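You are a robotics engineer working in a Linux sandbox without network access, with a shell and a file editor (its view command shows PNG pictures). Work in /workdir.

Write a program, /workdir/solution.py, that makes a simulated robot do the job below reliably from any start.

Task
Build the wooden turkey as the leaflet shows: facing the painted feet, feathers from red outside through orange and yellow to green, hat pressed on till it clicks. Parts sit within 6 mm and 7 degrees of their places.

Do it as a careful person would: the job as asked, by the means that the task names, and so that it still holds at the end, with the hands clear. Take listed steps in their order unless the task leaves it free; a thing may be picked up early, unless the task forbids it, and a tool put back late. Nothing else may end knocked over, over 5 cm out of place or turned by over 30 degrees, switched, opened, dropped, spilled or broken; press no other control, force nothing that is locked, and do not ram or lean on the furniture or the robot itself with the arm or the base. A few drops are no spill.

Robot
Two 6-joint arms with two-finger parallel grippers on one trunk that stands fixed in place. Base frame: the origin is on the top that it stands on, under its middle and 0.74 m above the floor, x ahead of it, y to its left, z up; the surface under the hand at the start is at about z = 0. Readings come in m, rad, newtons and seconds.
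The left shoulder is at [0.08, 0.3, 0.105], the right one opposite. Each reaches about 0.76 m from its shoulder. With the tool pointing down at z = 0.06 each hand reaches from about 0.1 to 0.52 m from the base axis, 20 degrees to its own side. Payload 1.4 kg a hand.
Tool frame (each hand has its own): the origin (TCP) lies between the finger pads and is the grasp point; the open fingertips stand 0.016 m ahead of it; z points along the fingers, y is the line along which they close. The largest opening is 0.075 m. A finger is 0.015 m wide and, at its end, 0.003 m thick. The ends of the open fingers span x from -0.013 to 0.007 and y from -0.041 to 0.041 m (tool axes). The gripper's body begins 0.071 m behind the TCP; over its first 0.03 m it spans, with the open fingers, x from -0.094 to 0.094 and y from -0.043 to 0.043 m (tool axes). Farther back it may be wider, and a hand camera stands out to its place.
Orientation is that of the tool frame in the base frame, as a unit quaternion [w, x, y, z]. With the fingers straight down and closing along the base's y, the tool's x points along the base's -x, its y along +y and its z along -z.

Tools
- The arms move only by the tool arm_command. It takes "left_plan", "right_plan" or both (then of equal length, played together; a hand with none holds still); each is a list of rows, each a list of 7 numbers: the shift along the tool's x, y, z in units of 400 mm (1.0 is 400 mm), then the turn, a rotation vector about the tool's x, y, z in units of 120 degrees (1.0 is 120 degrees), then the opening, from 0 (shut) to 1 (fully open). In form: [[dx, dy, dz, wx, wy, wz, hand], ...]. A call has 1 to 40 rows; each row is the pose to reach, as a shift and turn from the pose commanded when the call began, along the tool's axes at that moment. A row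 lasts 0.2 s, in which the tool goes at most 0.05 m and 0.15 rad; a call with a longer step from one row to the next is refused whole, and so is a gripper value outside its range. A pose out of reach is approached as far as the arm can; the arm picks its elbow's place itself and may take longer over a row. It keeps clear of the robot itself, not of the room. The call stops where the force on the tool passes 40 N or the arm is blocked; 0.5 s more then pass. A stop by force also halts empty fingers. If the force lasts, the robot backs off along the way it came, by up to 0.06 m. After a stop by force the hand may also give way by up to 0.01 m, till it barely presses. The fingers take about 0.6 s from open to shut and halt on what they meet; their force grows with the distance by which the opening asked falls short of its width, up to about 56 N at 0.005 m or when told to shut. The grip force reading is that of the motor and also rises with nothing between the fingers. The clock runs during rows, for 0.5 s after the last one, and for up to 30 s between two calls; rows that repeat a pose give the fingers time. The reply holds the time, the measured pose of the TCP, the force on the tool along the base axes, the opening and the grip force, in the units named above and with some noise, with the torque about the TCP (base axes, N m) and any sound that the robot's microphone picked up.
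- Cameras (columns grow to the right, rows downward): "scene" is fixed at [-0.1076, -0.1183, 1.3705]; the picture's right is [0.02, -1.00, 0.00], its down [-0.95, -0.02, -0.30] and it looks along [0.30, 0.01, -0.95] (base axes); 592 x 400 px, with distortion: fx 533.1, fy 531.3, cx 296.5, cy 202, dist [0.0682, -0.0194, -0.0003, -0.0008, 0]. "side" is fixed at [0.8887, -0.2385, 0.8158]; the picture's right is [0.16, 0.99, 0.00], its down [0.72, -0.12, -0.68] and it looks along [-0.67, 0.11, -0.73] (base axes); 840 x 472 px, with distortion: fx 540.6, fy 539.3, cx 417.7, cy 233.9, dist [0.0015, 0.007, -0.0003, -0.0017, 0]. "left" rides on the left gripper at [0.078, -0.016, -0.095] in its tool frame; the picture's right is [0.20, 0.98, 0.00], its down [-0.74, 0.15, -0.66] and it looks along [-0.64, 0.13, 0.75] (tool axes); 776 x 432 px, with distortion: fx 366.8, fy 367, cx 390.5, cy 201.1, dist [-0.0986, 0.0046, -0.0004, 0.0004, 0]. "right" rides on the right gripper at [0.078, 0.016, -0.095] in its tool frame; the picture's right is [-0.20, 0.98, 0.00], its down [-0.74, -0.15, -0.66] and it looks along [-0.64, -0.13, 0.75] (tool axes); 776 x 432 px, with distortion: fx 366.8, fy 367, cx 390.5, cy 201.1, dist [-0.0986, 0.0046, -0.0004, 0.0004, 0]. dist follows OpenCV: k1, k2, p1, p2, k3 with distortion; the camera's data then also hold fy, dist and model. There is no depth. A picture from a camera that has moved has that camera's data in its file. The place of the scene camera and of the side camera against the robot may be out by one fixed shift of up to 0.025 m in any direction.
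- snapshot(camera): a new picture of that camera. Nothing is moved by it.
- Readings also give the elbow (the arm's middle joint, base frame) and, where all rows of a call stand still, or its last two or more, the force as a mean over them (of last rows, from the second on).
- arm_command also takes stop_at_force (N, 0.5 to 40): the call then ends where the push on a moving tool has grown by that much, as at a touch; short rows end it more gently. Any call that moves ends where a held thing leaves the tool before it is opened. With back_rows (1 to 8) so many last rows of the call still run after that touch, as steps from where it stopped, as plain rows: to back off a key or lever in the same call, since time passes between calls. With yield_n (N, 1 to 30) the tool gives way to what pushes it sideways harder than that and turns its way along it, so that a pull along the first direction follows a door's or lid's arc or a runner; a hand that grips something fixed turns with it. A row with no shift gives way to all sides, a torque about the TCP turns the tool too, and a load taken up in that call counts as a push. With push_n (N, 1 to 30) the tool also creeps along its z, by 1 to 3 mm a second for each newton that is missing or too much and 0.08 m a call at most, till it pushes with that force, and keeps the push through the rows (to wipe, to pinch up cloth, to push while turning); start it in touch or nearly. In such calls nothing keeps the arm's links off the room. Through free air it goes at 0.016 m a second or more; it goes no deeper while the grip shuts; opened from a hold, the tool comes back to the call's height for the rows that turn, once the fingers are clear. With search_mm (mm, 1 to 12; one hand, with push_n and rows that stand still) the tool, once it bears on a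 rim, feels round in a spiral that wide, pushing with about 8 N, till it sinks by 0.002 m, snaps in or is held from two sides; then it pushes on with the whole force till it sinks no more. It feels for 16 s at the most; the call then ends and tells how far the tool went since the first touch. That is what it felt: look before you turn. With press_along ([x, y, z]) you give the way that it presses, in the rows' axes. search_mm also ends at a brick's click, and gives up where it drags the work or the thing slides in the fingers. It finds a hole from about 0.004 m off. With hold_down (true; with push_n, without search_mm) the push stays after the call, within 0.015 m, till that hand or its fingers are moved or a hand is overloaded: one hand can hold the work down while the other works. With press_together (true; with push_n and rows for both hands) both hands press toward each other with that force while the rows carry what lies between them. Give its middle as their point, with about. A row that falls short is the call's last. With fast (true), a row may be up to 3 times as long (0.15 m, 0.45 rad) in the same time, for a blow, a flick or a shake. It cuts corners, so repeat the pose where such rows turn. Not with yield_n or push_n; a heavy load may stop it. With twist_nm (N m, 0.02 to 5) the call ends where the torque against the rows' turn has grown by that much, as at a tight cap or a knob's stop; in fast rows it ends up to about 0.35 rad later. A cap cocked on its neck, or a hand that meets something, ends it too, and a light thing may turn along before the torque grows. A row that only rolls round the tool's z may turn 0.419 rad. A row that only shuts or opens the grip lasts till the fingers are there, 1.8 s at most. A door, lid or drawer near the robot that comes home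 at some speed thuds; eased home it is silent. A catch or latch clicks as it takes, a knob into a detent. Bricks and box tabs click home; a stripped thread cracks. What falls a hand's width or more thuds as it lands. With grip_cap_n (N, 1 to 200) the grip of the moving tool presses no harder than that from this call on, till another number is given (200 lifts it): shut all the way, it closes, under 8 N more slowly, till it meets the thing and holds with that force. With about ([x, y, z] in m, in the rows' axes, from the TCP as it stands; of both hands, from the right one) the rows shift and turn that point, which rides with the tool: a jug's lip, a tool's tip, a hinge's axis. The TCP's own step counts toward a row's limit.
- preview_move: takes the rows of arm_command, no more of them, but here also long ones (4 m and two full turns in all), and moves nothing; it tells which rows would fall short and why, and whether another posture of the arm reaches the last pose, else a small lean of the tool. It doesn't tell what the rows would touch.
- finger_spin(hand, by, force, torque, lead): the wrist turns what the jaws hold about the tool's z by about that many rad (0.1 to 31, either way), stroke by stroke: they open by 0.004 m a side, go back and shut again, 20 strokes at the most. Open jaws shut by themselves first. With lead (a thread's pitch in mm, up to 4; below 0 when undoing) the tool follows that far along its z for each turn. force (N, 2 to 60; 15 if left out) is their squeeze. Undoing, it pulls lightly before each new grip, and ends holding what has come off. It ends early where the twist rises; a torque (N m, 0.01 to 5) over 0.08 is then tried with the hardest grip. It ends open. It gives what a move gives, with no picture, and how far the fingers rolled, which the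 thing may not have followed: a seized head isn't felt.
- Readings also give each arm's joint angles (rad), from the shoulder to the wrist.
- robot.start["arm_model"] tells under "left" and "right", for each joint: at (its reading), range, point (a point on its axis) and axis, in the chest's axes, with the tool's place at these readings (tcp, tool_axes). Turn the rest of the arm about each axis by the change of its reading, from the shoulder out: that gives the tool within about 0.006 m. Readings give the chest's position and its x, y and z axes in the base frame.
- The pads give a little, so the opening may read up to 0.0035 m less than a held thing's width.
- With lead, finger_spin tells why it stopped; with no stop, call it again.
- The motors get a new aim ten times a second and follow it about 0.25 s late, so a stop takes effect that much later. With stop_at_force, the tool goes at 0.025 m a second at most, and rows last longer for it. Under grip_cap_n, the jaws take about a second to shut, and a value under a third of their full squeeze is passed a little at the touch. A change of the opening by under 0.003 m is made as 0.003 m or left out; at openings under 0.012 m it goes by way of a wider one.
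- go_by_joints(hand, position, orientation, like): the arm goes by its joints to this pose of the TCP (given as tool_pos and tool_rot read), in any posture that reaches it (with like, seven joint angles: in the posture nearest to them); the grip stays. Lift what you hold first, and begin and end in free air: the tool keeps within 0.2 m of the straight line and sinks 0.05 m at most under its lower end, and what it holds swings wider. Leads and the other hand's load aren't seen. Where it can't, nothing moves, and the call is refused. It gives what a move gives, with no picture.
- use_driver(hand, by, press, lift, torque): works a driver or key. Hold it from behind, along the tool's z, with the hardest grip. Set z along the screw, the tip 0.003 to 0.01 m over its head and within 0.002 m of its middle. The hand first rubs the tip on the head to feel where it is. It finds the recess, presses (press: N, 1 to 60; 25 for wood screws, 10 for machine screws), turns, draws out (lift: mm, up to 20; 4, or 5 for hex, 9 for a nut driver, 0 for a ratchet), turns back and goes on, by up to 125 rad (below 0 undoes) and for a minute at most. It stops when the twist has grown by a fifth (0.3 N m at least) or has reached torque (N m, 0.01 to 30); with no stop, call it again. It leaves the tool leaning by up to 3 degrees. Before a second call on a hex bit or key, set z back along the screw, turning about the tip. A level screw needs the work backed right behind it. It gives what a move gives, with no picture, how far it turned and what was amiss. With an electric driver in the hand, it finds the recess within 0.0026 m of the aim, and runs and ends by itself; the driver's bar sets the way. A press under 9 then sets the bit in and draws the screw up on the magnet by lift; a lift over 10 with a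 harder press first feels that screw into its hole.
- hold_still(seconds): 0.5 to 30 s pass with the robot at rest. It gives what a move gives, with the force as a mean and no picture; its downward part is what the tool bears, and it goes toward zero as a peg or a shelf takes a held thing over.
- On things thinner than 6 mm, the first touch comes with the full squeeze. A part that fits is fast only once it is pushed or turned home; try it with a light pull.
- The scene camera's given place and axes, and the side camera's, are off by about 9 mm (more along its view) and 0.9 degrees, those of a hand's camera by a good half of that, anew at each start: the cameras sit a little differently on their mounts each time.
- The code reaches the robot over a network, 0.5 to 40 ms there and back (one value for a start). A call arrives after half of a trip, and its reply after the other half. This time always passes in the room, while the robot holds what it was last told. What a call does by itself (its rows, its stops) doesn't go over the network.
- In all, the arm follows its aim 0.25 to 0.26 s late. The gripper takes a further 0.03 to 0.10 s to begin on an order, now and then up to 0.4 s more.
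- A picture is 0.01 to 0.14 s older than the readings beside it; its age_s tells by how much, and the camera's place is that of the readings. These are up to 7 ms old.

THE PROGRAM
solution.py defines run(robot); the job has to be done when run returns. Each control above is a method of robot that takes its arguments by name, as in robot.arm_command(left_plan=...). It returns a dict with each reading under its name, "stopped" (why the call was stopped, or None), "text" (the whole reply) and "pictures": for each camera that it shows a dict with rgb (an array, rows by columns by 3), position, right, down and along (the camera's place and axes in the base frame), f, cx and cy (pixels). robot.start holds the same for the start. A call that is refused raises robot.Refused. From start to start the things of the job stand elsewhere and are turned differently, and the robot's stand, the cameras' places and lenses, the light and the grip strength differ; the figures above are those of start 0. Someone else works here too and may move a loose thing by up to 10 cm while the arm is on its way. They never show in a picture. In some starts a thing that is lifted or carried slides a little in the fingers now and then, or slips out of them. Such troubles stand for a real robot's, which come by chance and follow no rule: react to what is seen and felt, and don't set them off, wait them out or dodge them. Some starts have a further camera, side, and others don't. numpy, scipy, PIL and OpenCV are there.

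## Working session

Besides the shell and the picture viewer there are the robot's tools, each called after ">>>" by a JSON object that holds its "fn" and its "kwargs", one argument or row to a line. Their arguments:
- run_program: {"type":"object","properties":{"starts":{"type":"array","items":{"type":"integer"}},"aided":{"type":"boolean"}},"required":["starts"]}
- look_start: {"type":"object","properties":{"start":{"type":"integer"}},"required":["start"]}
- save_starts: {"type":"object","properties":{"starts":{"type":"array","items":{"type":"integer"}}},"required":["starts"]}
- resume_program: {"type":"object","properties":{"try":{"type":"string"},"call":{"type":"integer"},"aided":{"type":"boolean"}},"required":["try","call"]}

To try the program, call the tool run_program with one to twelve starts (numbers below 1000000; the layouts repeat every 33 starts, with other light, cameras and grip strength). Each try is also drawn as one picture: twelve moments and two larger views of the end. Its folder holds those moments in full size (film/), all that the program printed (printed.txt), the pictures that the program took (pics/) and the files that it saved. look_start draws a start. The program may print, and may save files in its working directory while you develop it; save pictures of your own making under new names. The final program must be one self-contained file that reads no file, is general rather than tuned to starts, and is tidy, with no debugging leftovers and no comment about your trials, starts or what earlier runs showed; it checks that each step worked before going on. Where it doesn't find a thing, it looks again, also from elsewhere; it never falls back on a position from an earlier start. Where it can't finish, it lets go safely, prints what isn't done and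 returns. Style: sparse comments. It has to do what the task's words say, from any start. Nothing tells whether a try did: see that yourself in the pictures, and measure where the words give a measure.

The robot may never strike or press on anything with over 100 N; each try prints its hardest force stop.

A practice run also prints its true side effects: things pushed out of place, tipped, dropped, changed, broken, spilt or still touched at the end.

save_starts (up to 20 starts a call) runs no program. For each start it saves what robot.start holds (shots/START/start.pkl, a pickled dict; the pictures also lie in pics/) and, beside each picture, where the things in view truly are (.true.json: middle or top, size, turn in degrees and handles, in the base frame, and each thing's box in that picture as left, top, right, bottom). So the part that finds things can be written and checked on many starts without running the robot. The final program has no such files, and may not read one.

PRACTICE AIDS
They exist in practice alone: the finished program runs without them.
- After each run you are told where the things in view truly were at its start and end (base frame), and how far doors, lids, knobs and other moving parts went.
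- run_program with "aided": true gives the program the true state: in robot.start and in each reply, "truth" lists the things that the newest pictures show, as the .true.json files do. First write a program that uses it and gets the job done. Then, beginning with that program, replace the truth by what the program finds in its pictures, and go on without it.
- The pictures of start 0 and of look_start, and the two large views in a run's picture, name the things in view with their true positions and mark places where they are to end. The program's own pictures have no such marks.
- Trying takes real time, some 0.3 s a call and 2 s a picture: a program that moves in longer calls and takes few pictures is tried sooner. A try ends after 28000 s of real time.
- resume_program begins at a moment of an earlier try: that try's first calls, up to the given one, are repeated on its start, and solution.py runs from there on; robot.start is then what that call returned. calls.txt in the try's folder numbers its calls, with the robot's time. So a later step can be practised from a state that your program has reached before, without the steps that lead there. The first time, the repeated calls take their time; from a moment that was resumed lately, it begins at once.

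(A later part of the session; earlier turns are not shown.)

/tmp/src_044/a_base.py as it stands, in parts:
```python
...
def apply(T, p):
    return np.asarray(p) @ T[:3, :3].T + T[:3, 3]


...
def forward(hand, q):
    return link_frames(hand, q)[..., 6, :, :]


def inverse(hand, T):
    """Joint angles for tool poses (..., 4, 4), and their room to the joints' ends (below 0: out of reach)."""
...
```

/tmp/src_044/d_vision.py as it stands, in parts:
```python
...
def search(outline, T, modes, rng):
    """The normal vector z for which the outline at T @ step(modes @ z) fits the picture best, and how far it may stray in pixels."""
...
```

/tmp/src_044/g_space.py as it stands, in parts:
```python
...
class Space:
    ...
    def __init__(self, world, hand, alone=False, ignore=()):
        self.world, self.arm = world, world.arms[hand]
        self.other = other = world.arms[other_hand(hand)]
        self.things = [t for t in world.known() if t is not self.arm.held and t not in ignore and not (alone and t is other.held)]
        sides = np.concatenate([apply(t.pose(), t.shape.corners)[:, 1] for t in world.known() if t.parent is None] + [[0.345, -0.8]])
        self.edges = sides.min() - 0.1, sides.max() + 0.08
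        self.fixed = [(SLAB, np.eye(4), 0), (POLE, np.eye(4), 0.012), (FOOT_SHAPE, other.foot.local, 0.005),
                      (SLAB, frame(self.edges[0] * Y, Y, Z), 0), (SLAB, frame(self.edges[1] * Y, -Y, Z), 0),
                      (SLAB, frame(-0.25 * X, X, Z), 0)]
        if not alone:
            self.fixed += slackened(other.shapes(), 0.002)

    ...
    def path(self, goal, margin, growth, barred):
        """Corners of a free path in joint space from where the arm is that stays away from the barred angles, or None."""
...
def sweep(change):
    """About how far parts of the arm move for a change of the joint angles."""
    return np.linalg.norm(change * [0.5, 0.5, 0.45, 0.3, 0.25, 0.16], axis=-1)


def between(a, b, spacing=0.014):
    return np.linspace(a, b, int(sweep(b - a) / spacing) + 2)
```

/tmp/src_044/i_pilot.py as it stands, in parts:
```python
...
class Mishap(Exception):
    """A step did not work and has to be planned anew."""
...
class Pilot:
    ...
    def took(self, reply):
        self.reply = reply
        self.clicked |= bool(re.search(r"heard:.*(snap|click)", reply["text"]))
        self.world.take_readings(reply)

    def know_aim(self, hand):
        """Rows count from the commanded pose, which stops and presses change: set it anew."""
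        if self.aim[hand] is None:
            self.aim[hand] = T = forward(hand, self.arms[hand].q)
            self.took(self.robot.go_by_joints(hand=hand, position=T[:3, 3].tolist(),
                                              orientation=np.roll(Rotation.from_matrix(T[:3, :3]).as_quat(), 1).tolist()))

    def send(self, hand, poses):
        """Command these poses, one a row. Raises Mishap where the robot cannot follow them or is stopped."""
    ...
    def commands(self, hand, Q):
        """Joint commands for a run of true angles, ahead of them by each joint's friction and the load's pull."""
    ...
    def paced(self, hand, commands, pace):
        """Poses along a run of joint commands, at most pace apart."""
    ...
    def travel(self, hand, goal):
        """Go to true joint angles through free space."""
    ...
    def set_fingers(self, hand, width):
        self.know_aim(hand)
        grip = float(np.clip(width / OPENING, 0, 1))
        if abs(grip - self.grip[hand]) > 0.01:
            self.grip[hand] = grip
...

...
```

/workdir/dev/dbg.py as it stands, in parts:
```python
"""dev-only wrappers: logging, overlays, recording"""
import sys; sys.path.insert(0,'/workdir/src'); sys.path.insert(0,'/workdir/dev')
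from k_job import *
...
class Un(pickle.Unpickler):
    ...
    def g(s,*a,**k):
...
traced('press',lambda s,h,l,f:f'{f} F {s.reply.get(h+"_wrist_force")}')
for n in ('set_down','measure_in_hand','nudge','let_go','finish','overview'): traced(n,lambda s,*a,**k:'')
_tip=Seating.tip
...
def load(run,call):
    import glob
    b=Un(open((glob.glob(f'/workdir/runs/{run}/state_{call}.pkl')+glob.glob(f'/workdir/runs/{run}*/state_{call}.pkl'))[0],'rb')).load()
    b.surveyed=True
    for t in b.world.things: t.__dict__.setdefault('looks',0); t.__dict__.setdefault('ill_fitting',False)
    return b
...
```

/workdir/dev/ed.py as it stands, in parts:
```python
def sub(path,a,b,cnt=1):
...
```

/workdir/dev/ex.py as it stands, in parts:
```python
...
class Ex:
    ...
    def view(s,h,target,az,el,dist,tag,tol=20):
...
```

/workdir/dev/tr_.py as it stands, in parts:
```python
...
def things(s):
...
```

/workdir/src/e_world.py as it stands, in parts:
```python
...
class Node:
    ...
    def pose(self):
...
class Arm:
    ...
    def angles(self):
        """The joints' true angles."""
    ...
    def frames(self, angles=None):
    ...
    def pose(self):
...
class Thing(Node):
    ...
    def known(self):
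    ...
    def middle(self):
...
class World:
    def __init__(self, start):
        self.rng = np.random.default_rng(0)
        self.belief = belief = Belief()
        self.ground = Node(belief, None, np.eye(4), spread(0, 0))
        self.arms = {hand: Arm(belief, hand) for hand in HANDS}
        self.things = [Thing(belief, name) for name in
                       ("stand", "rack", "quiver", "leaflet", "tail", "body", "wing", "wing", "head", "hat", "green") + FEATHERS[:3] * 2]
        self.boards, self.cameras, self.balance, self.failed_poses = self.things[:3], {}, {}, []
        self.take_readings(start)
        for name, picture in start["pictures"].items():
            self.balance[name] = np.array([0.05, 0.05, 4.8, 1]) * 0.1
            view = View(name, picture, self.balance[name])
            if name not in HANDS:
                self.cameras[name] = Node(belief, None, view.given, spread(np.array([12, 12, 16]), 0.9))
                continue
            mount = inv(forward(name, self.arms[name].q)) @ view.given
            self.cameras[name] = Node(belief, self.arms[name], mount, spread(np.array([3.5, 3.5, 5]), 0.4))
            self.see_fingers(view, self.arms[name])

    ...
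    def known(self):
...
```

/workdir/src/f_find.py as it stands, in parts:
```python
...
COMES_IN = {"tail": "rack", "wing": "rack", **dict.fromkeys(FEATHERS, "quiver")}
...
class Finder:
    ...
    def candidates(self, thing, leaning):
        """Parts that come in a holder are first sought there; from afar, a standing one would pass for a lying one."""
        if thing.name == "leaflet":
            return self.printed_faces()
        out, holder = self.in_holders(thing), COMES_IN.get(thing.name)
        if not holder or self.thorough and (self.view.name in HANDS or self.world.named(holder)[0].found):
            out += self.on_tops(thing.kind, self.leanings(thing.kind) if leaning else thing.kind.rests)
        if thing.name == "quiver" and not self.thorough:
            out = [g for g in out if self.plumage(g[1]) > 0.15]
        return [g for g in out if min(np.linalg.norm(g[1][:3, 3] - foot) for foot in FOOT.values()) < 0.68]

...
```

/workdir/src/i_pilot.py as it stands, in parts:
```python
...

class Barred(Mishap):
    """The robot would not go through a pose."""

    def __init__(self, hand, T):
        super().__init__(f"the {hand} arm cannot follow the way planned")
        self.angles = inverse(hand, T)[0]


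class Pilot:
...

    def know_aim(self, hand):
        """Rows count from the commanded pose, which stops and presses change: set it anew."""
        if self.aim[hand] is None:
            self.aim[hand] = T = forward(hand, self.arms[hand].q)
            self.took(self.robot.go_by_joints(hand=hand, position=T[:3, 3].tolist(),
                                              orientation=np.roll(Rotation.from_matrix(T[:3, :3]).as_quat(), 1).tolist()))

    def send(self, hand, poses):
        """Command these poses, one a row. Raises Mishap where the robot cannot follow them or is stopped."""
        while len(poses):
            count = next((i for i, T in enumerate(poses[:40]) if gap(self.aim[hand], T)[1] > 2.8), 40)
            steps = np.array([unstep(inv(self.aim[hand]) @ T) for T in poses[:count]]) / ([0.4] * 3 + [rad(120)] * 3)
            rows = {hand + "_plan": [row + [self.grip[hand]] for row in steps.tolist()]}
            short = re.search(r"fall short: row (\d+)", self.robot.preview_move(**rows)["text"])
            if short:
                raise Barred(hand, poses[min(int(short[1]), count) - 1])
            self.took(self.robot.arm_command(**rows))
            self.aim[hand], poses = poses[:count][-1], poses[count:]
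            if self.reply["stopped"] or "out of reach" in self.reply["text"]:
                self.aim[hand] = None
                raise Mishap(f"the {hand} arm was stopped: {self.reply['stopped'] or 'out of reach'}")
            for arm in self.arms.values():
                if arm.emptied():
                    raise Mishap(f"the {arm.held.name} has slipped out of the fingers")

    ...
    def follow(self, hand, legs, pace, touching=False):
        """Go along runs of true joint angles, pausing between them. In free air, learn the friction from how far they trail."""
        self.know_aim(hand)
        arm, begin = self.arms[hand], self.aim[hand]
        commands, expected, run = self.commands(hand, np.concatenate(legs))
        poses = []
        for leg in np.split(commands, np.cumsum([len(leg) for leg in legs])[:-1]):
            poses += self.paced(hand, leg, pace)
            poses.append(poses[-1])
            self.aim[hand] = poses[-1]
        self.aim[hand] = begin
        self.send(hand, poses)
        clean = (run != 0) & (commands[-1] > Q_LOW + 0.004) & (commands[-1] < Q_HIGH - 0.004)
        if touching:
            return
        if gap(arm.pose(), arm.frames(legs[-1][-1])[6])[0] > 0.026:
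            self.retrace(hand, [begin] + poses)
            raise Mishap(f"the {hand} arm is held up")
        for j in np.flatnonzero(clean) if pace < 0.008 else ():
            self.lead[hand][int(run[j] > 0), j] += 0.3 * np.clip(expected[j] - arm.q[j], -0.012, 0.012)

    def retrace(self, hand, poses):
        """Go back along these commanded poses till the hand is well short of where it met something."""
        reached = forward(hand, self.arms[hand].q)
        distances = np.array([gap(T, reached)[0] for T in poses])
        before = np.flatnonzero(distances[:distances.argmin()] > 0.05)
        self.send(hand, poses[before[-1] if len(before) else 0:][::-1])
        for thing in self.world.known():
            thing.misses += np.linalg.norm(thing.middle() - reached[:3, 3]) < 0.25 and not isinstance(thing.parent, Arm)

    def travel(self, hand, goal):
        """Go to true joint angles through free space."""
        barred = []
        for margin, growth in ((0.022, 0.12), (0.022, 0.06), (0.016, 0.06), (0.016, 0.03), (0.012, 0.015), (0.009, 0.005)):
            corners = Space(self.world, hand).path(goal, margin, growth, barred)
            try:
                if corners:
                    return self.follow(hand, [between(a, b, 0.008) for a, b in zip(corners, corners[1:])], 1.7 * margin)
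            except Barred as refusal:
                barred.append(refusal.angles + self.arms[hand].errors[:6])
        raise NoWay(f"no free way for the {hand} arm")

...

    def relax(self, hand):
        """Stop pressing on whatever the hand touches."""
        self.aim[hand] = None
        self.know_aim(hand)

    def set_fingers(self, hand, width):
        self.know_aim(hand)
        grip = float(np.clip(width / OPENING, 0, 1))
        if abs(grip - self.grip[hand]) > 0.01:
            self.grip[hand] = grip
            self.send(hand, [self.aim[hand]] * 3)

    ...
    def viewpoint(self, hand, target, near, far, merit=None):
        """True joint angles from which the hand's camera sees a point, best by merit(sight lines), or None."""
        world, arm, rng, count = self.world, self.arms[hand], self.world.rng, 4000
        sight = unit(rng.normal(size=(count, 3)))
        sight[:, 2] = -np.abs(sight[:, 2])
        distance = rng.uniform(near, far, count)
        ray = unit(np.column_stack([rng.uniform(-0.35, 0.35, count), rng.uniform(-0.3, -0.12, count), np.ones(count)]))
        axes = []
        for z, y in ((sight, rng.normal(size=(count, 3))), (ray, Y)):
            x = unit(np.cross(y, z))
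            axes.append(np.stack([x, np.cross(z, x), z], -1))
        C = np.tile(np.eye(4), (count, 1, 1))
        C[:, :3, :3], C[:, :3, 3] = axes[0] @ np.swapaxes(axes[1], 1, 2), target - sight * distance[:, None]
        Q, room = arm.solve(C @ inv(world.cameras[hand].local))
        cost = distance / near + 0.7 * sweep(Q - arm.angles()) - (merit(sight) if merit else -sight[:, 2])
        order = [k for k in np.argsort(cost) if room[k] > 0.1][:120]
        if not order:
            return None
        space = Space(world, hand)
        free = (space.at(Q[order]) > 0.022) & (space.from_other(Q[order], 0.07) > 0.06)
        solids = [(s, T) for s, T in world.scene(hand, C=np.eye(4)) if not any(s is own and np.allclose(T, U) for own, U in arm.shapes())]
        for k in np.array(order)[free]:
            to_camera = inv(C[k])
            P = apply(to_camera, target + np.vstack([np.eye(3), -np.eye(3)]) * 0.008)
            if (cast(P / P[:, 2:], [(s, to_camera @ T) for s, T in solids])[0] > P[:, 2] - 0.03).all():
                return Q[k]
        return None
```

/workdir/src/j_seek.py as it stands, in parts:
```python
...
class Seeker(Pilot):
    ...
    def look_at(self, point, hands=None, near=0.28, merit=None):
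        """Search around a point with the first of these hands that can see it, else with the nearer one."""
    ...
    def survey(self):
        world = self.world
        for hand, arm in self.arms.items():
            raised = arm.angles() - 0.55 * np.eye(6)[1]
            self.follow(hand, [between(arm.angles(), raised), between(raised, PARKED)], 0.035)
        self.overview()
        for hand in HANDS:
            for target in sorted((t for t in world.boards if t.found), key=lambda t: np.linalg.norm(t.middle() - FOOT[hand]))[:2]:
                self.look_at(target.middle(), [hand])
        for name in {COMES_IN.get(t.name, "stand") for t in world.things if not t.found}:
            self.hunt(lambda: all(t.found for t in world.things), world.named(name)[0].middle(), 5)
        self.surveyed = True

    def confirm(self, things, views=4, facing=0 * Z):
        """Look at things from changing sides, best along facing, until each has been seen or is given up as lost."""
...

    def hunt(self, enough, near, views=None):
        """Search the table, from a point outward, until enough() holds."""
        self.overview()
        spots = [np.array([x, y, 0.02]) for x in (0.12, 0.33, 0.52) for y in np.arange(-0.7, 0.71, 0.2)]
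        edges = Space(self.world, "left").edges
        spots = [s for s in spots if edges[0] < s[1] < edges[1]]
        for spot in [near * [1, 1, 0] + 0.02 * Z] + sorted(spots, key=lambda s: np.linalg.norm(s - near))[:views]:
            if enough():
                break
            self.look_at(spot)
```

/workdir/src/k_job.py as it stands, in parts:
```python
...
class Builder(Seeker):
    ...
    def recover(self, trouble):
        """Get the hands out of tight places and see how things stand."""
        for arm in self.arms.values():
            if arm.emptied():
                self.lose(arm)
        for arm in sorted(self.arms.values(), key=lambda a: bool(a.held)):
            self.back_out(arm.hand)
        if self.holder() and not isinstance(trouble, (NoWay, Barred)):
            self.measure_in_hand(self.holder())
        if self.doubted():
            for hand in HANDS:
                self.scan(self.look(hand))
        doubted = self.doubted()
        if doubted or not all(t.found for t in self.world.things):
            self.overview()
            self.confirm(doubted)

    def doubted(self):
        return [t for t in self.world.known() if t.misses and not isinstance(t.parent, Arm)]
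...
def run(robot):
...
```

```bash
cd /workdir; grep -v "fingers [lr]" runs/045_start105/log.txt | head -16 | cut -c1-400; echo ...; grep -v "fingers [lr]" runs/045_start105/log.txt | awk '/=== step 5/{f=1} f' | grep -v "^    tip\|confirm call [0-9]* \[\]" | head -90 | cut -c1-300
```

```text
 > overview call 6 
  look 7 scene  [0 seen]
  look 8 side head+(56/53,32,s0,x0)(56/53,32,s0,x0)(96/84,25,s2,x5) hat-(21/19,44,s0,x1)(21/19,44,s0,x0)(33/33,31,s2,x6) [9 seen]
  look 11 left  [6 seen]
  look 14 left  [4 seen]
  look 19 right  [5 seen]
  look 22 right yellow?(97/87,10,s1,x1)(97/87,10,s1,x1)(97/87,10,s6,x0) [2 seen]
survey done; missing []
=== step 0 tail call 22 t=29.7 real 46
 > confirm call 22 []
 > confirm call 22 []
 > confirm call 22 []
 > confirm call 22 []
 > pick call 22 tail [ 315.4 -452.8   69. ] right at [-6.   0.  57.2] z[  3.   0. -10.] w24 open54 cost0.0 
  look 29 right head?(18/18,11,s1,x0)(25/17,12,s1,x0)(67/50,12,s10,x0) [5 seen]
  look 32 right  [5 seen]
...
=== step 5 hat call 439 t=575.9 real 676
 > confirm call 439 ['hat']
 > confirm call 441 ['hat']
 > confirm call 441 ['hat']
 > confirm call 441 ['hat']
  look 444 right hat-(8/8,100,s1,x1)(15/13,99,s1,x1)(10/10,79,s7,x2) [5 seen]
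!!! MISHAP call 444 the hat is not found
 > recover call 444 [('hat', 2, False)]
 > overview call 444 
  look 447 scene  [15 seen]
  look 448 side wing?(31/23,13,s0,x0)(31/23,13,s0,x0)(38/38,13,s1,x1) [5 seen]
  FOUND hat in side at [170.8 808.8  16.5] z [-0.9  0.1 -0.4] in None was None
=== step 5 hat call 448 t=590.1 real 693
 > confirm call 448 ['hat']
  REPLY 450 stopped in row 13 (left hand): the arm was blocked (forearm on something outside); the commanded pose is now the measured one | the left forearm leant on something, up to 33 N / stopped in row 13 (left hand): the arm was blocked (forearm on something outside); the commanded pose is now t
!!! MISHAP call 450 the left arm was stopped: stopped in row 13 (left hand): the arm was blocked (forearm on something outside); the commanded pose is now the measured one
 > recover call 450 []
=== step 5 hat call 450 t=595.4 real 696
 > confirm call 450 ['hat']
  REPLY 451 None | the left forearm leant on something, up to 4 N
  REPLY 453 stopped in row 4 (left hand): the arm was blocked (forearm on something outside); the commanded pose is now the measured one | the left forearm leant on something, up to 47 N / hardest press of base, trunk or arm so far: 47 N / stopped in row 4 (left hand): the arm was blocked (forearm o
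!!! MISHAP call 453 the left arm was stopped: stopped in row 4 (left hand): the arm was blocked (forearm on something outside); the commanded pose is now the measured one
 > recover call 453 []
=== step 5 hat call 453 t=597.4 real 697
 > confirm call 453 ['hat']
  REPLY 454 None | the left forearm leant on something, up to 27 N / hardest press of base, trunk or arm so far: 47 N
  REPLY 456 stopped in row 4 (left hand): the arm was blocked (forearm on something outside); the commanded pose is now the measured one | the left forearm leant on something, up to 44 N / hardest press of base, trunk or arm so far: 47 N / stopped in row 4 (left hand): the arm was blocked (forearm o
!!! MISHAP call 456 the left arm was stopped: stopped in row 4 (left hand): the arm was blocked (forearm on something outside); the commanded pose is now the measured one
 > recover call 456 []
=== step 5 hat call 456 t=599.4 real 698
 > confirm call 456 ['hat']
  REPLY 457 None | the left forearm leant on something, up to 5 N / hardest press of base, trunk or arm so far: 47 N
  REPLY 459 stopped in row 4 (left hand): the arm was blocked (forearm on something outside); the commanded pose is now the measured one | the left forearm leant on something, up to 46 N / hardest press of base, trunk or arm so far: 47 N / stopped in row 4 (left hand): the arm was blocked (forearm o
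!!! MISHAP call 459 the left arm was stopped: stopped in row 4 (left hand): the arm was blocked (forearm on something outside); the commanded pose is now the measured one
 > recover call 459 []
=== step 5 hat call 459 t=601.4 real 700
 > confirm call 459 ['hat']
  REPLY 460 None | the left forearm leant on something, up to 16 N / hardest press of base, trunk or arm so far: 47 N
  REPLY 462 stopped in row 4 (left hand): the arm was blocked (forearm on something outside); the commanded pose is now the measured one | the left forearm leant on something, up to 49 N / hardest press of base, trunk or arm so far: 48 N / stopped in row 4 (left hand): the arm was blocked (forearm o
!!! MISHAP call 462 the left arm was stopped: stopped in row 4 (left hand): the arm was blocked (forearm on something outside); the commanded pose is now the measured one
 > recover call 462 []
=== step 5 hat call 462 t=603.4 real 701
 > confirm call 462 ['hat']
  REPLY 463 None | the left forearm leant on something, up to 22 N / hardest press of base, trunk or arm so far: 48 N
  REPLY 465 stopped in row 4 (left hand): the arm was blocked; the commanded pose is now the measured one | the left forearm leant on something, up to 43 N / hardest press of base, trunk or arm so far: 48 N / stopped in row 4 (left hand): the arm was blocked; the commanded pose is now the measured o
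!!! MISHAP call 465 the left arm was stopped: stopped in row 4 (left hand): the arm was blocked; the commanded pose is now the measured one
 > recover call 465 []
=== step 5 hat call 465 t=605.4 real 703
 > confirm call 465 ['hat']
  REPLY 466 None | the left forearm leant on something, up to 5 N / hardest press of base, trunk or arm so far: 48 N
  REPLY 468 stopped in row 4 (left hand): the arm was blocked (forearm on something outside); the commanded pose is now the measured one | the left forearm leant on something, up to 44 N / hardest press of base, trunk or arm so far: 48 N / stopped in row 4 (left hand): the arm was blocked (forearm o
!!! MISHAP call 468 the left arm was stopped: stopped in row 4 (left hand): the arm was blocked (forearm on something outside); the commanded pose is now the measured one
 > recover call 468 []
 > finish call 468 
  REPLY 469 None | the left forearm leant on something, up to 6 N / hardest press of base, trunk or arm so far: 48 N
  REPLY 471 None | hardest press of base, trunk or arm so far: 48 N
END tail 1.0mm 0.2deg
END body 0.8mm 0.9deg
END wing 1.0mm 1.7deg
END wing 2.1mm 3.2deg
END head 0.7mm 1.1deg
END hat NOT DONE
END red NOT DONE
END red NOT DONE
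END orange NOT DONE
END orange NOT DONE
END yellow NOT DONE
END yellow NOT DONE
END green NOT DONE
time 706 618 471 611.8 click False
```

View /workdir/runs/045_start105/film.png

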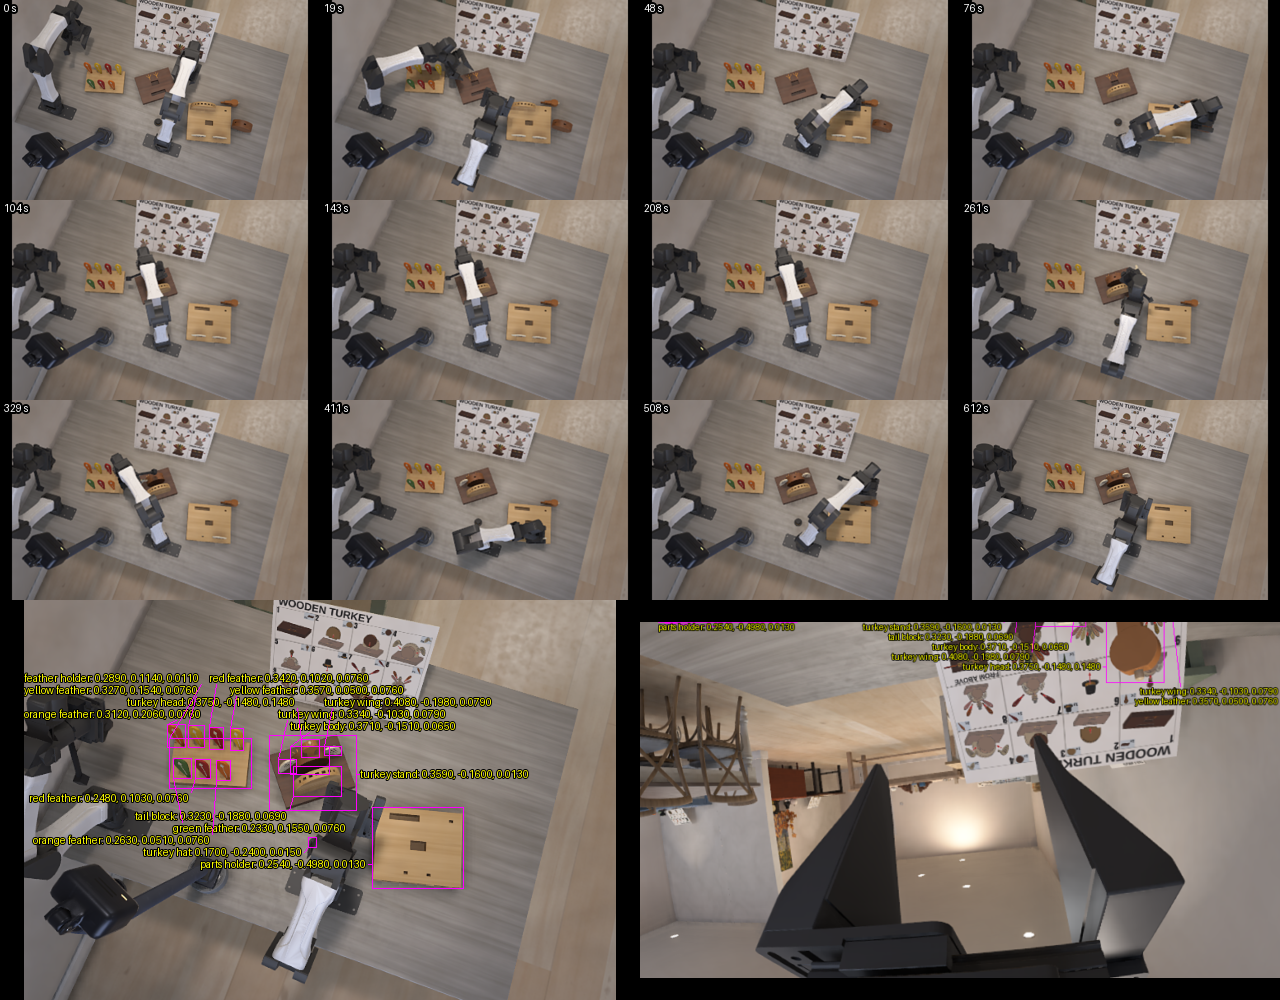

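```bash
cd /workdir; grep -v "fingers [lr]" runs/045_start104/log.txt | grep -B14 -A26 "REFUSED" | cut -c1-260; echo; grep -v "fingers [lr]" runs/045_start121/log.txt | grep -B48 -A3 "does not go in" | cut -c1-200
```

```text
    shortfall call 122 1.2 F [-0.6, 0.0, -1.5]
    shortfall call 122 1.2 F [-0.6, 0.0, -1.5]
  look 123 right wing+(97/97,120,s1,x1) [2 seen]
 > seat call 123 wing right at [ 3.2 -0.1 21.3] z[ -0.   0. -10.] w6 open36 cost0.1
  look 126 right wing+(94/94,119,s1,x0) [6 seen]
    tip call 126 [ 7.4 -0.5 11.6] rot [-0.3 -0.7 -0.1] sd [0.4 0.2 0.5] F [0.8, -2.0, -0.1]
 > helper_view call 126
    tip call 130 [1.6 1.  2.6] rot [ 0.1 -0.1 -0.1] sd [0.9 0.7 0.5] F [-1.1, 0.2, 0.4]
    tip call 132 [-1.1  0.5  2.7] rot [ 0.1  0.1 -0.2] sd [0.9 0.8 0.5] F [-1.7, 0.1, 2.0]
  look 133 right wing+(95/93,119,s1,x0) [6 seen]
  look 134 left wing+(82/80,177,s1,x2) [6 seen]
    tip call 134 [-1.   0.7  2.3] rot [-0.1 -0.1  0.1] sd [0.2 0.2 0.2] F [-1.7, 0.1, 2.0]
    tip call 136 [-0.4  0.2 -3.5] rot [-0.1 -0.2  0.1] sd [0.7 0.6 0.3] F [-1.1, 0.8, 0.9]
    tip call 138 [-0.2 -0.5 -7.4] rot [-0.2 -0.   0.1] sd [0.8 0.7 0.3] F [-1.3, 0.3, 1.3]
  REFUSED 141 go_by_joints it found no way there; nothing moved
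!!! MISHAP call 141 it found no way there; nothing moved
 > recover call 141 []
 > measure_in_hand call 143 
  look 148 left wing+(84/84,198,s9,x1) [7 seen]
  look 149 right wing+(84/76,118,s2,x1) [2 seen]
=== step 2 wing call 149 t=171.7 real 216
 > seat call 149 wing right at [ 2.3 -0.3 20.2] z[  0.   0. -10.] w6 open36 cost0.9
  look 154 right wing+(98/97,118,s1,x0) [6 seen]
    tip call 154 [11.  -0.2  6. ] rot [-0.2 -1.   0.3] sd [0.3 0.2 0.4] F [0.5, -1.3, 0.0]
 > helper_view call 154
    tip call 158 [ 6.8  2.8 -0. ] rot [ 0.3 -0.9  0.9] sd [0.7 0.7 0.4] F [-5.5, 0.5, 5.3]
    tip call 160 [2.5 0.4 0. ] rot [-0.2 -0.1  0.2] sd [0.8 0.7 0.4] F [-4.8, 0.2, 4.0]
    tip call 162 [ 5.6  1.3 -0.4] rot [ 0.1 -0.8  0.7] sd [0.8 0.7 0.4] F [-5.2, 0.9, 4.7]
    tip call 164 [ 4.2  0.4 -0.2] rot [-0.1 -0.6  0.2] sd [0.8 0.7 0.4] F [-3.7, -0.2, 2.4]
    tip call 166 [3.5 0.2 0.3] rot [ 0.  -0.3  0.3] sd [0.8 0.8 0.4] F [-2.3, 0.1, 1.7]
    tip call 168 [3.3 0.1 1. ] rot [-0.1 -0.2  0.2] sd [0.8 0.8 0.4] F [-1.0, 0.9, 0.5]
    tip call 170 [ 4.6 -1.   0.7] rot [-0.4 -0.6  0.4] sd [0.8 0.8 0.4] F [-4.8, 0.3, 3.8]
    tip call 172 [3.9 0.7 1.4] rot [-0.1 -0.4  0.4] sd [0.9 0.8 0.4] F [-1.4, 0.7, 0.2]
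    tip call 174 [3.2 1.6 0.8] rot [ 0.2 -0.3  0.3] sd [0.9 0.8 0.4] F [-1.2, 1.1, 0.0]
    tip call 176 [4.7 3.4 0.1] rot [ 0.8 -0.6  0.6] sd [0.9 0.8 0.4] F [-1.7, 0.4, -1.2]
    tip call 178 [ 3.7  2.1 -0. ] rot [ 0.6 -0.5  0.5] sd [0.9 0.8 0.4] F [-1.6, 0.0, 0.5]
    tip call 180 [4.6 0.6 1.4] rot [ 0.3 -0.6  0.5] sd [0.9 0.8 0.5] F [-1.0, 0.3, -1.8]
    tip call 182 [0.4 0.8 1.5] rot [-0.   0.2 -0. ] sd [0.9 0.9 0.5] F [-2.1, 0.1, -0.4]
  look 183 right wing+(99/99,118,s1,x0) [6 seen]
  look 184 left wing+(84/84,172,s1,x1) [5 seen]
    tip call 184 [1.1 0.5 1.5] rot [ 0.1 -0.   0.2] sd [0.2 0.2 0.2] F [-2.1, 0.1, -0.4]

    tip call 406 [ 0.8 -0.6  2.8] rot [-0.   0.1 -0. ] sd [0.2 0.3 0.3] F [-0.3, 0.4, 0.8]
    tip call 408 [ 0.8 -0.5  0.1] rot [-0.1 -0.1 -0. ] sd [0.5 0.5 0.3] F [-1.1, 4.1, 4.3]
    tip call 412 [2.9 2.8 0.6] rot [ 0.7 -0.2 -0.3] sd [0.8 0.8 0.4] F [0.9, -0.3, 0.7]
    tip call 416 [4.7 3.1 0.2] rot [ 0.6 -0.5 -0.5] sd [1.  0.9 0.5] F [1.6, 0.3, 2.0]
  look 419 left red+(97/96,190,s4,x0) [6 seen]
    tip call 419 [ 2.9  2.6 10.4] rot [ 0.6 -0.2 -0.5] sd [0.3 0.6 0.8] F [-0.4, -0.4, -1.6]
 > helper_view call 419
    tip call 425 [1.6 0.1 3.1] rot [-0.2 -0.1 -0.1] sd [0.7 0.9 0.9] F [0.1, 0.8, 1.3]
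  look 426 left red+(97/97,190,s1,x0) [6 seen]
  look 427 right red+(97/97,183,s1,x2) [14 seen]
    tip call 427 [ 2.6 -0.4  4. ] rot [-0.3 -0.3  0. ] sd [0.2 0.2 0.3] F [0.1, 0.8, 1.3]
    tip call 429 [-1.4 -1.3  2.4] rot [-0.3  0.1  0.2] sd [0.4 0.4 0.3] F [-0.2, 1.3, 1.1]
  look 430 left red+(97/96,190,s1,x0) [6 seen]
  look 431 right red+(93/92,178,s0,x1) [14 seen]
    tip call 431 [-1.5 -1.2  2.4] rot [-0.3  0.1  0.2] sd [0.2 0.2 0.2] F [-0.2, 1.3, 1.1]
    tip call 433 [-0.  0.  3.] rot [ 0.1  0.1 -0.1] sd [0.4 0.4 0.3] F [0.8, 0.5, 1.6]
  look 434 left red+(97/97,190,s1,x0) [6 seen]
  look 435 right red+(93/93,161,s0,x0) [14 seen]
    tip call 435 [ 0.2 -0.3  3. ] rot [ 0.  0. -0.] sd [0.2 0.2 0.2] F [0.8, 0.5, 1.6]
    tip call 437 [ 2.   0.2 -0.4] rot [ 0.3 -0.3  0. ] sd [0.6 0.6 0.3] F [-0.6, 4.6, 5.0]
    tip call 441 [4.6 0.9 0.2] rot [ 0.4 -0.6 -0.6] sd [0.7 0.7 0.4] F [1.3, -0.2, 3.7]
    tip call 445 [5.5 2.  0.4] rot [ 0.6 -0.7 -0.2] sd [1.  0.9 0.5] F [1.3, 0.5, 2.5]
  look 448 left red+(97/97,190,s4,x0) [6 seen]
  look 449 right red+(96/95,170,s1,x2) yellow?(97/97,10,s0,x0)(97/97,10,s0,x0)(87/87,10,s1,x0) [13 seen]
    tip call 449 [ 2.3  0.9 10. ] rot [ 0.6 -0.3 -0.2] sd [0.3 0.3 0.3] F [-0.7, -0.5, -2.6]
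    tip call 451 [-2.6  0.7  2.2] rot [-0.1  0.3  0.2] sd [0.6 0.6 0.4] F [0.5, 0.7, 0.7]
    tip call 453 [2.4 2.  2.9] rot [ 0.2 -0.4 -0.2] sd [0.7 0.7 0.4] F [1.0, 0.5, 1.3]
    tip call 455 [0.2 1.8 2.4] rot [0.3 0.  0.1] sd [0.8 0.7 0.5] F [0.0, 0.7, 1.0]
  look 456 left red+(97/97,190,s1,x0) [6 seen]
  look 457 right red+(94/94,183,s0,x1) yellow?(97/97,10,s0,x0)(97/97,10,s0,x0)(87/87,10,s1,x0) [13 seen]
    tip call 457 [1.4 1.6 2.8] rot [ 0.3 -0.1  0.2] sd [0.2 0.2 0.2] F [0.0, 0.7, 1.0]
    tip call 459 [1.4 2.8 0.2] rot [ 0.3 -0.3 -0. ] sd [0.6 0.5 0.3] F [-0.9, 3.6, 4.6]
    tip call 463 [2.7 3.2 0.9] rot [ 0.5 -0.4 -0.1] sd [0.6 0.6 0.3] F [1.3, -0.7, 1.2]
    tip call 467 [5.3 6.  1.3] rot [ 0.9 -0.5 -0.3] sd [0.9 0.8 0.5] F [1.5, -0.5, 3.7]
  look 470 left red+(97/97,190,s4,x0) [6 seen]
  look 471 right red+(92/91,162,s1,x3) yellow?(97/97,10,s0,x0)(97/97,10,s0,x0)(97/97,10,s1,x0) [12 seen]
    tip call 471 [ 3.8  5.6 11.6] rot [ 0.8 -0.4 -0.7] sd [0.4 0.3 0.3] F [-0.8, -0.4, -1.5]
    tip call 473 [ 1.  -0.9  3. ] rot [-0.1 -0.2 -0.1] sd [0.7 0.7 0.4] F [0.6, 0.5, 1.7]
  look 474 left red+(97/97,190,s1,x0) [6 seen]
  look 475 right red+(94/94,158,s0,x0) yellow?(100/100,10,s0,x0)(100/100,10,s0,x0)(100/100,10,s1,x0) [13 seen]
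    tip call 475 [ 1.7 -0.7  3.4] rot [-0.  -0.3  0.3] sd [0.2 0.2 0.2] F [0.6, 0.5, 1.7]
    tip call 477 [ 0.5 -1.1  2. ] rot [ 0.3 -0.1  0. ] sd [0.5 0.5 0.3] F [0.5, 0.5, 1.5]
  look 478 left red+(98/98,190,s1,x0) [6 seen]
  look 479 right red+(95/95,139,s0,x0) yellow?(97/97,10,s0,x0)(97/97,10,s0,x0)(97/97,10,s1,x0) [13 seen]
    tip call 479 [ 0.7 -1.   2.2] rot [ 0.3 -0.1 -0.1] sd [0.2 0.2 0.2] F [0.5, 0.5, 1.5]
    tip call 481 [ 2.2 -1.1  0.1] rot [ 0.3 -0.3 -0.3] sd [0.5 0.4 0.3] F [-2.5, 3.9, 2.8]
    tip call 485 [ 3.7 -0.4  0.4] rot [ 0.3 -0.5 -0.2] sd [0.6 0.6 0.3] F [1.6, -0.8, 1.9]
    tip call 489 [6.2 0.6 0.8] rot [ 0.4 -0.7 -0.6] sd [0.9 0.8 0.4] F [1.1, -0.1, 1.8]
!!! MISHAP call 489 the red does not go in
 > recover call 489 []
 > measure_in_hand call 491 
  look 496 right red+(98/98,103,s20,x1) [6 seen]
```

```bash
cd /workdir; for r in runs/0{39,40,41,42,44,45}_*; do echo -n "$(basename $r): "; grep -h "hat-\|FOUND hat" $r/log.txt | grep -c "" ; done | grep -v ": 0" | tr '\n' ' '; echo; grep -H "FOUND hat" runs/0{39,40,42,44,45}_*/log.txt | cut -c1-200; dev/M 045_start105 2 0.7 7 8 447 448
```

```text
039_start42: 4 040_start63: 1 040_start73: 1 041_start68: 1 041_start70: 4 041_start71: 4 041_start72: 12 042_start75: 12 044_start86: 1 045_start104: 1 045_start105: 3 045_start119: 1 
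runs/039_start42/log.txt:  FOUND hat in left at [345.7 246.1  14.8] z [ 0. -0.  1.] in None was [345.2 248.3  16.5]
runs/040_start63/log.txt:  FOUND hat in left at [208.9 323.   14.8] z [-0.  0.  1.] in None was None
runs/040_start73/log.txt:  FOUND hat in left at [183.6 354.   14.8] z [-0. -0.  1.] in None was None
runs/042_start75/log.txt:  FOUND hat in scene at [345.  259.7  14.8] z [-0. -0.  1.] in None was None
runs/045_start104/log.txt:  FOUND hat in right at [ 157.7 -181.1   14.8] z [-0.  0.  1.] in None was None
runs/045_start105/log.txt:  FOUND hat in side at [170.8 808.8  16.5] z [-0.9  0.1 -0.4] in None was None
```

View /tmp/m.jpg

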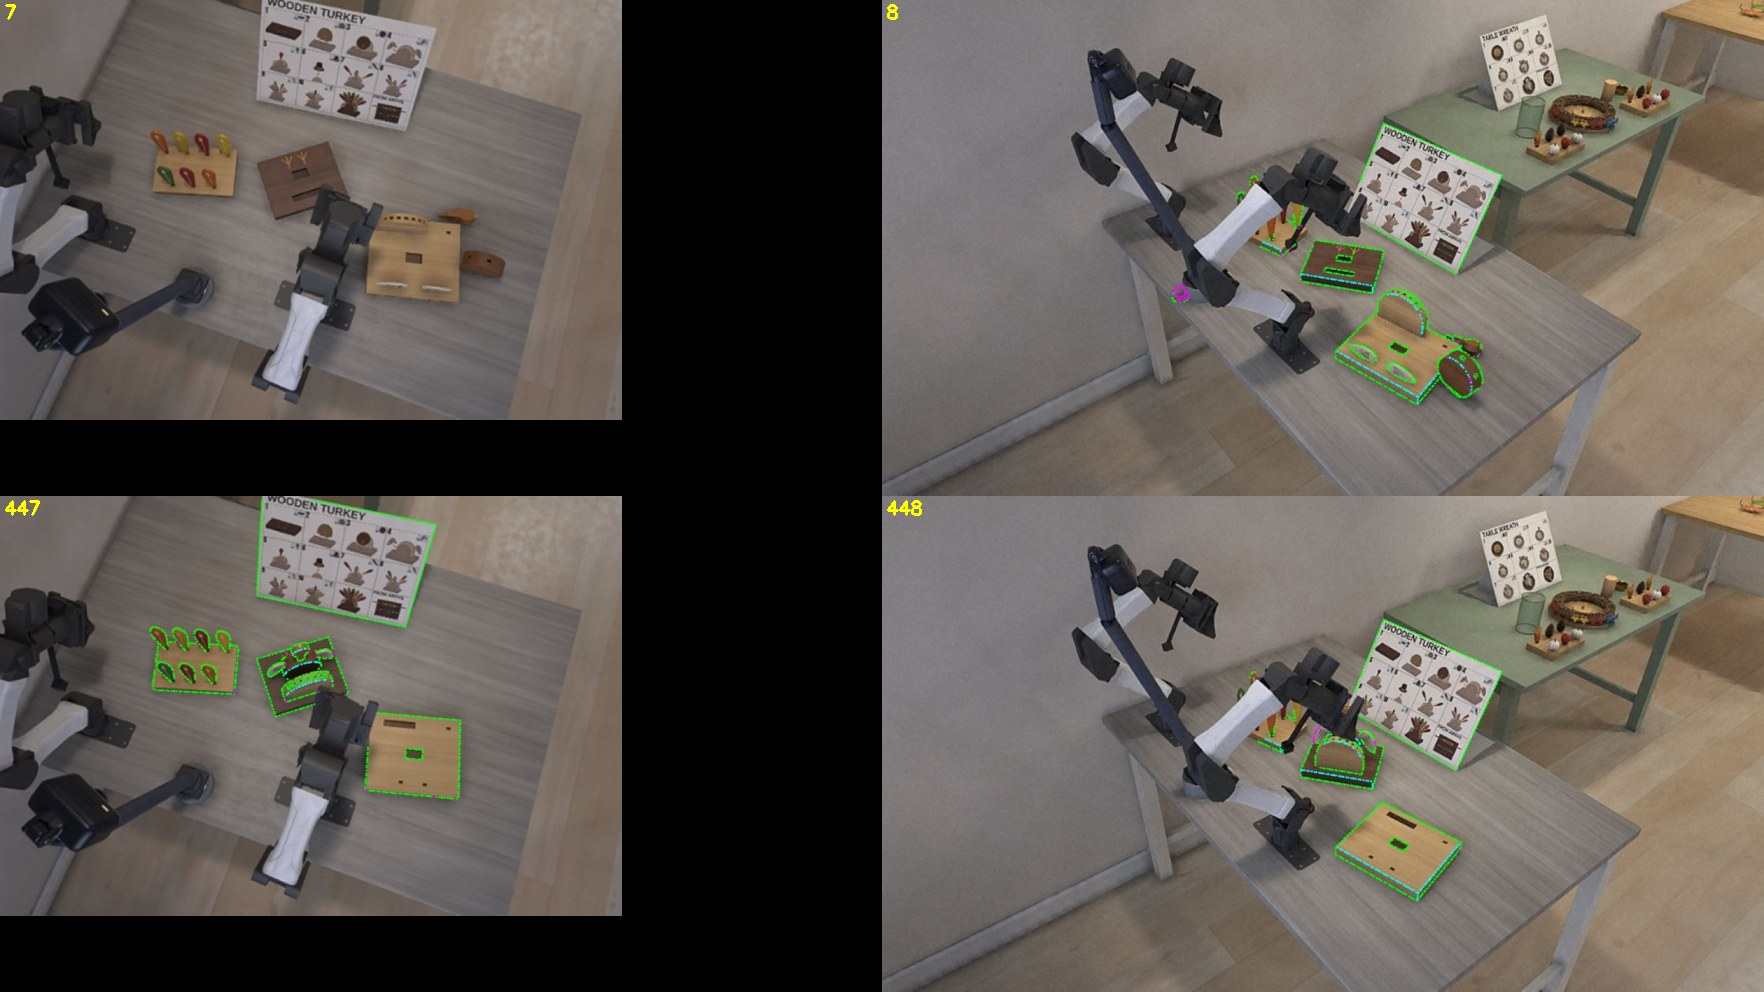

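```bash
cd /workdir; rm -rf /tmp/src_045; cp -r src /tmp/src_045; python3 - <<'E'
import sys; sys.path.insert(0,'/workdir/dev')
from ed import *
sub('src/e_world.py','''        self.boards, self.cameras, self.balance, self.failed_poses = self.things[:3], {}, {}, []
''','''        self.boards, self.cameras, self.balance = self.things[:3], {}, {}
        self.failed_poses, self.phantoms, self.bumps = [], [], {hand: [] for hand in HANDS}
''')
sub('src/f_find.py','''        return [g for g in out if min(np.linalg.norm(g[1][:3, 3] - foot) for foot in FOOT.values()) < 0.68]''',
'''        if self.view.name not in HANDS:
            out = [g for g in out if all(np.linalg.norm(apply(g[1], thing.shape.middle) - place) > 0.04 for place in self.world.phantoms)]
        return [g for g in out if min(np.linalg.norm(g[1][:3, 3] - foot) for foot in FOOT.values()) < 0.68]''')
sub('src/g_space.py','''for t in world.known() if t.parent is None] + [[0.345, -0.8]])''','''for t in world.known() if t.looks and not t.parent] + [[0.345, -0.8]])''')
sub('src/i_pilot.py','''class Barred(Mishap):''','''class Blocked(Mishap):
    """The arm or the hand has run into something."""


class Barred(Mishap):''')
between('src/i_pilot.py','    def know_aim(self, hand):','    def send(','''    def know_aim(self, hand):
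        """Rows count from the commanded pose, which a stop changes."""
        if self.aim[hand] is None:
            self.relax(hand)

    def relax(self, hand):
        """Command the pose that the hand has, so that it stops pressing on whatever it touches."""
        T = forward(hand, self.arms[hand].q)
        try:
            self.took(self.robot.go_by_joints(hand=hand, position=T[:3, 3].tolist(),
                                              orientation=np.roll(Rotation.from_matrix(T[:3, :3]).as_quat(), 1).tolist()))
        except self.robot.Refused:
            if self.aim[hand] is not None:
                return self.send(hand, self.paced(hand, between(inverse(hand, self.aim[hand])[0], self.arms[hand].q), 0.01))
        self.aim[hand] = T

''')
between('src/i_pilot.py','''    def relax(self, hand):
        """Stop pressing on whatever''','    def set_fingers(','')
sub('src/i_pilot.py','''                self.aim[hand] = None
                raise Mishap(f"the {hand} arm was stopped: {self.reply['stopped'] or 'out of reach'}")
''','''                self.aim[hand], why = None, self.reply["stopped"] or "out of reach"
                raise (Blocked if re.search("blocked|force", why) else Mishap)(f"the {hand} arm was stopped: {why}")
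''')
between('src/i_pilot.py','''        self.aim[hand] = begin
        self.send(hand, poses)''','    def travel(','''        self.aim[hand] = begin
        if touching:
            return self.send(hand, poses)
        try:
            self.send(hand, poses)
            if gap(arm.pose(), arm.frames(legs[-1][-1])[6])[0] > 0.026:
                raise Blocked(f"the {hand} arm is held up")
        except Blocked:
            self.retrace(hand, commands)
            raise
        clean = (run != 0) & (commands[-1] > Q_LOW + 0.004) & (commands[-1] < Q_HIGH - 0.004)
        for j in np.flatnonzero(clean) if pace < 0.008 else ():
            self.lead[hand][int(run[j] > 0), j] += 0.3 * np.clip(expected[j] - arm.q[j], -0.012, 0.012)

    def retrace(self, hand, commands):
        """Note where the arm met something, and go back along these joint commands till it is well short of there."""
        arm = self.arms[hand]
        self.world.bumps[hand].append(arm.angles())
        for thing in self.world.known():
            thing.misses += np.linalg.norm(thing.middle() - arm.pose()[:3, 3]) < 0.25 and not isinstance(thing.parent, Arm)
        distances = sweep(commands - arm.q)
        reached = distances.argmin()
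        clear = max(np.flatnonzero(distances[:reached] > 0.05), default=0)
        self.relax(hand)
        self.send(hand, self.paced(hand, np.vstack([between(arm.q, commands[reached]), commands[clear:reached][::-1]]), 0.02))

''')
sub('src/i_pilot.py','''        barred = []
        for margin''','''        barred = list(self.world.bumps[hand])
        for margin''')
sub('src/i_pilot.py','''        order = [k for k in np.argsort(cost) if room[k] > 0.1][:120]
''','''        usable = np.all([room > 0.1] + [sweep(Q - bump) > 0.2 for bump in world.bumps[hand]], 0)
        order = [k for k in np.argsort(cost) if usable[k]][:120]
''')
sub('src/j_seek.py','''        for name in {COMES_IN''','''        self.verify()
        for name in {COMES_IN''')
sub('src/j_seek.py','''    def hunt(self, enough, near, views=None):''','''    def verify(self):
        """Look closely at the loose parts that have only been glimpsed, and forget those that are not there."""
        for thing in self.world.known():
            if thing.kind.grasps and not thing.parent and not thing.looks:
                place = thing.middle()
                if self.confirm([thing]) or not thing.found:
                    thing.found = False
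                    self.world.phantoms.append(place)

    def hunt(self, enough, near, views=None):''')
sub('src/j_seek.py','''            if enough():
                break
            self.look_at(spot)''','''            self.verify()
            if enough():
                break
            self.look_at(spot)''')
sub('src/k_job.py','''            self.confirm(doubted)
''','''            self.confirm(doubted)
            self.verify()
''')
sub('dev/dbg.py',"'finish','overview')","'finish','overview','retrace')")
sub('dev/dbg.py',"    b.surveyed=True\n","    b.surveyed=True; w=b.world; w.__dict__.setdefault('boards',w.things[:3]); w.__dict__.setdefault('phantoms',[]); w.__dict__.setdefault('bumps',{h:[] for h in HANDS})\n")
E
grep -h "REPLY.*stopped" runs/*/log.txt | sed 's/.*stopped in row [0-9]* ([a-z ]*): //' | cut -c1-70 | sed 's/[0-9]\+/N/g' | sort | uniq -c | sort -rn | head; cat src/j_seek.py | sed -n 40,100p
```

```text
      8 the held thing left the tool; the commanded pose is now the measured o
      7 the arm was blocked (forearm on something outside); the commanded pose
      4 it sank and bears again, or is held from two sides; the commanded pose
      2 the arm was blocked; the commanded pose is now the measured one
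                return True
        return False

    def survey(self):
        world = self.world
        for hand, arm in self.arms.items():
            raised = arm.angles() - 0.55 * np.eye(6)[1]
            self.follow(hand, [between(arm.angles(), raised), between(raised, PARKED)], 0.035)
        self.overview()
        for hand in HANDS:
            for target in sorted((t for t in world.boards if t.found), key=lambda t: np.linalg.norm(t.middle() - FOOT[hand]))[:2]:
                self.look_at(target.middle(), [hand])
        self.verify()
        for name in {COMES_IN.get(t.name, "stand") for t in world.things if not t.found}:
            self.hunt(lambda: all(t.found for t in world.things), world.named(name)[0].middle(), 5)
        self.surveyed = True

    def confirm(self, things, views=4, facing=0 * Z):
        """Look at things from changing sides, best along facing, until each has been seen or is given up as lost."""
        for attempt in range(views):
            things = [t for t in things if t.known()]
            if not things:
                break
            side = unit(self.world.rng.normal(size=3) * [1, 1, 0] * (1 if attempt else 0.5) - Z)
            middle = np.mean([t.middle() for t in things], 0)
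            if self.look_at(middle, near=0.22, merit=lambda sight: 2 * sight @ side + 3 * np.abs(sight @ facing)):
                things = [t for t in things if not self.seen[t]]
        return things

    def verify(self):
        """Look closely at the loose parts that have only been glimpsed, and forget those that are not there."""
        for thing in self.world.known():
            if thing.kind.grasps and not thing.parent and not thing.looks:
                place = thing.middle()
                if self.confirm([thing]) or not thing.found:
                    thing.found = False
                    self.world.phantoms.append(place)

    def hunt(self, enough, near, views=None):
        """Search the table, from a point outward, until enough() holds."""
        self.overview()
        spots = [np.array([x, y, 0.02]) for x in (0.12, 0.33, 0.52) for y in np.arange(-0.7, 0.71, 0.2)]
        edges = Space(self.world, "left").edges
        spots = [s for s in spots if edges[0] < s[1] < edges[1]]
        for spot in [near * [1, 1, 0] + 0.02 * Z] + sorted(spots, key=lambda s: np.linalg.norm(s - near))[:views]:
            self.verify()
            if enough():
                break
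            self.look_at(spot)
```

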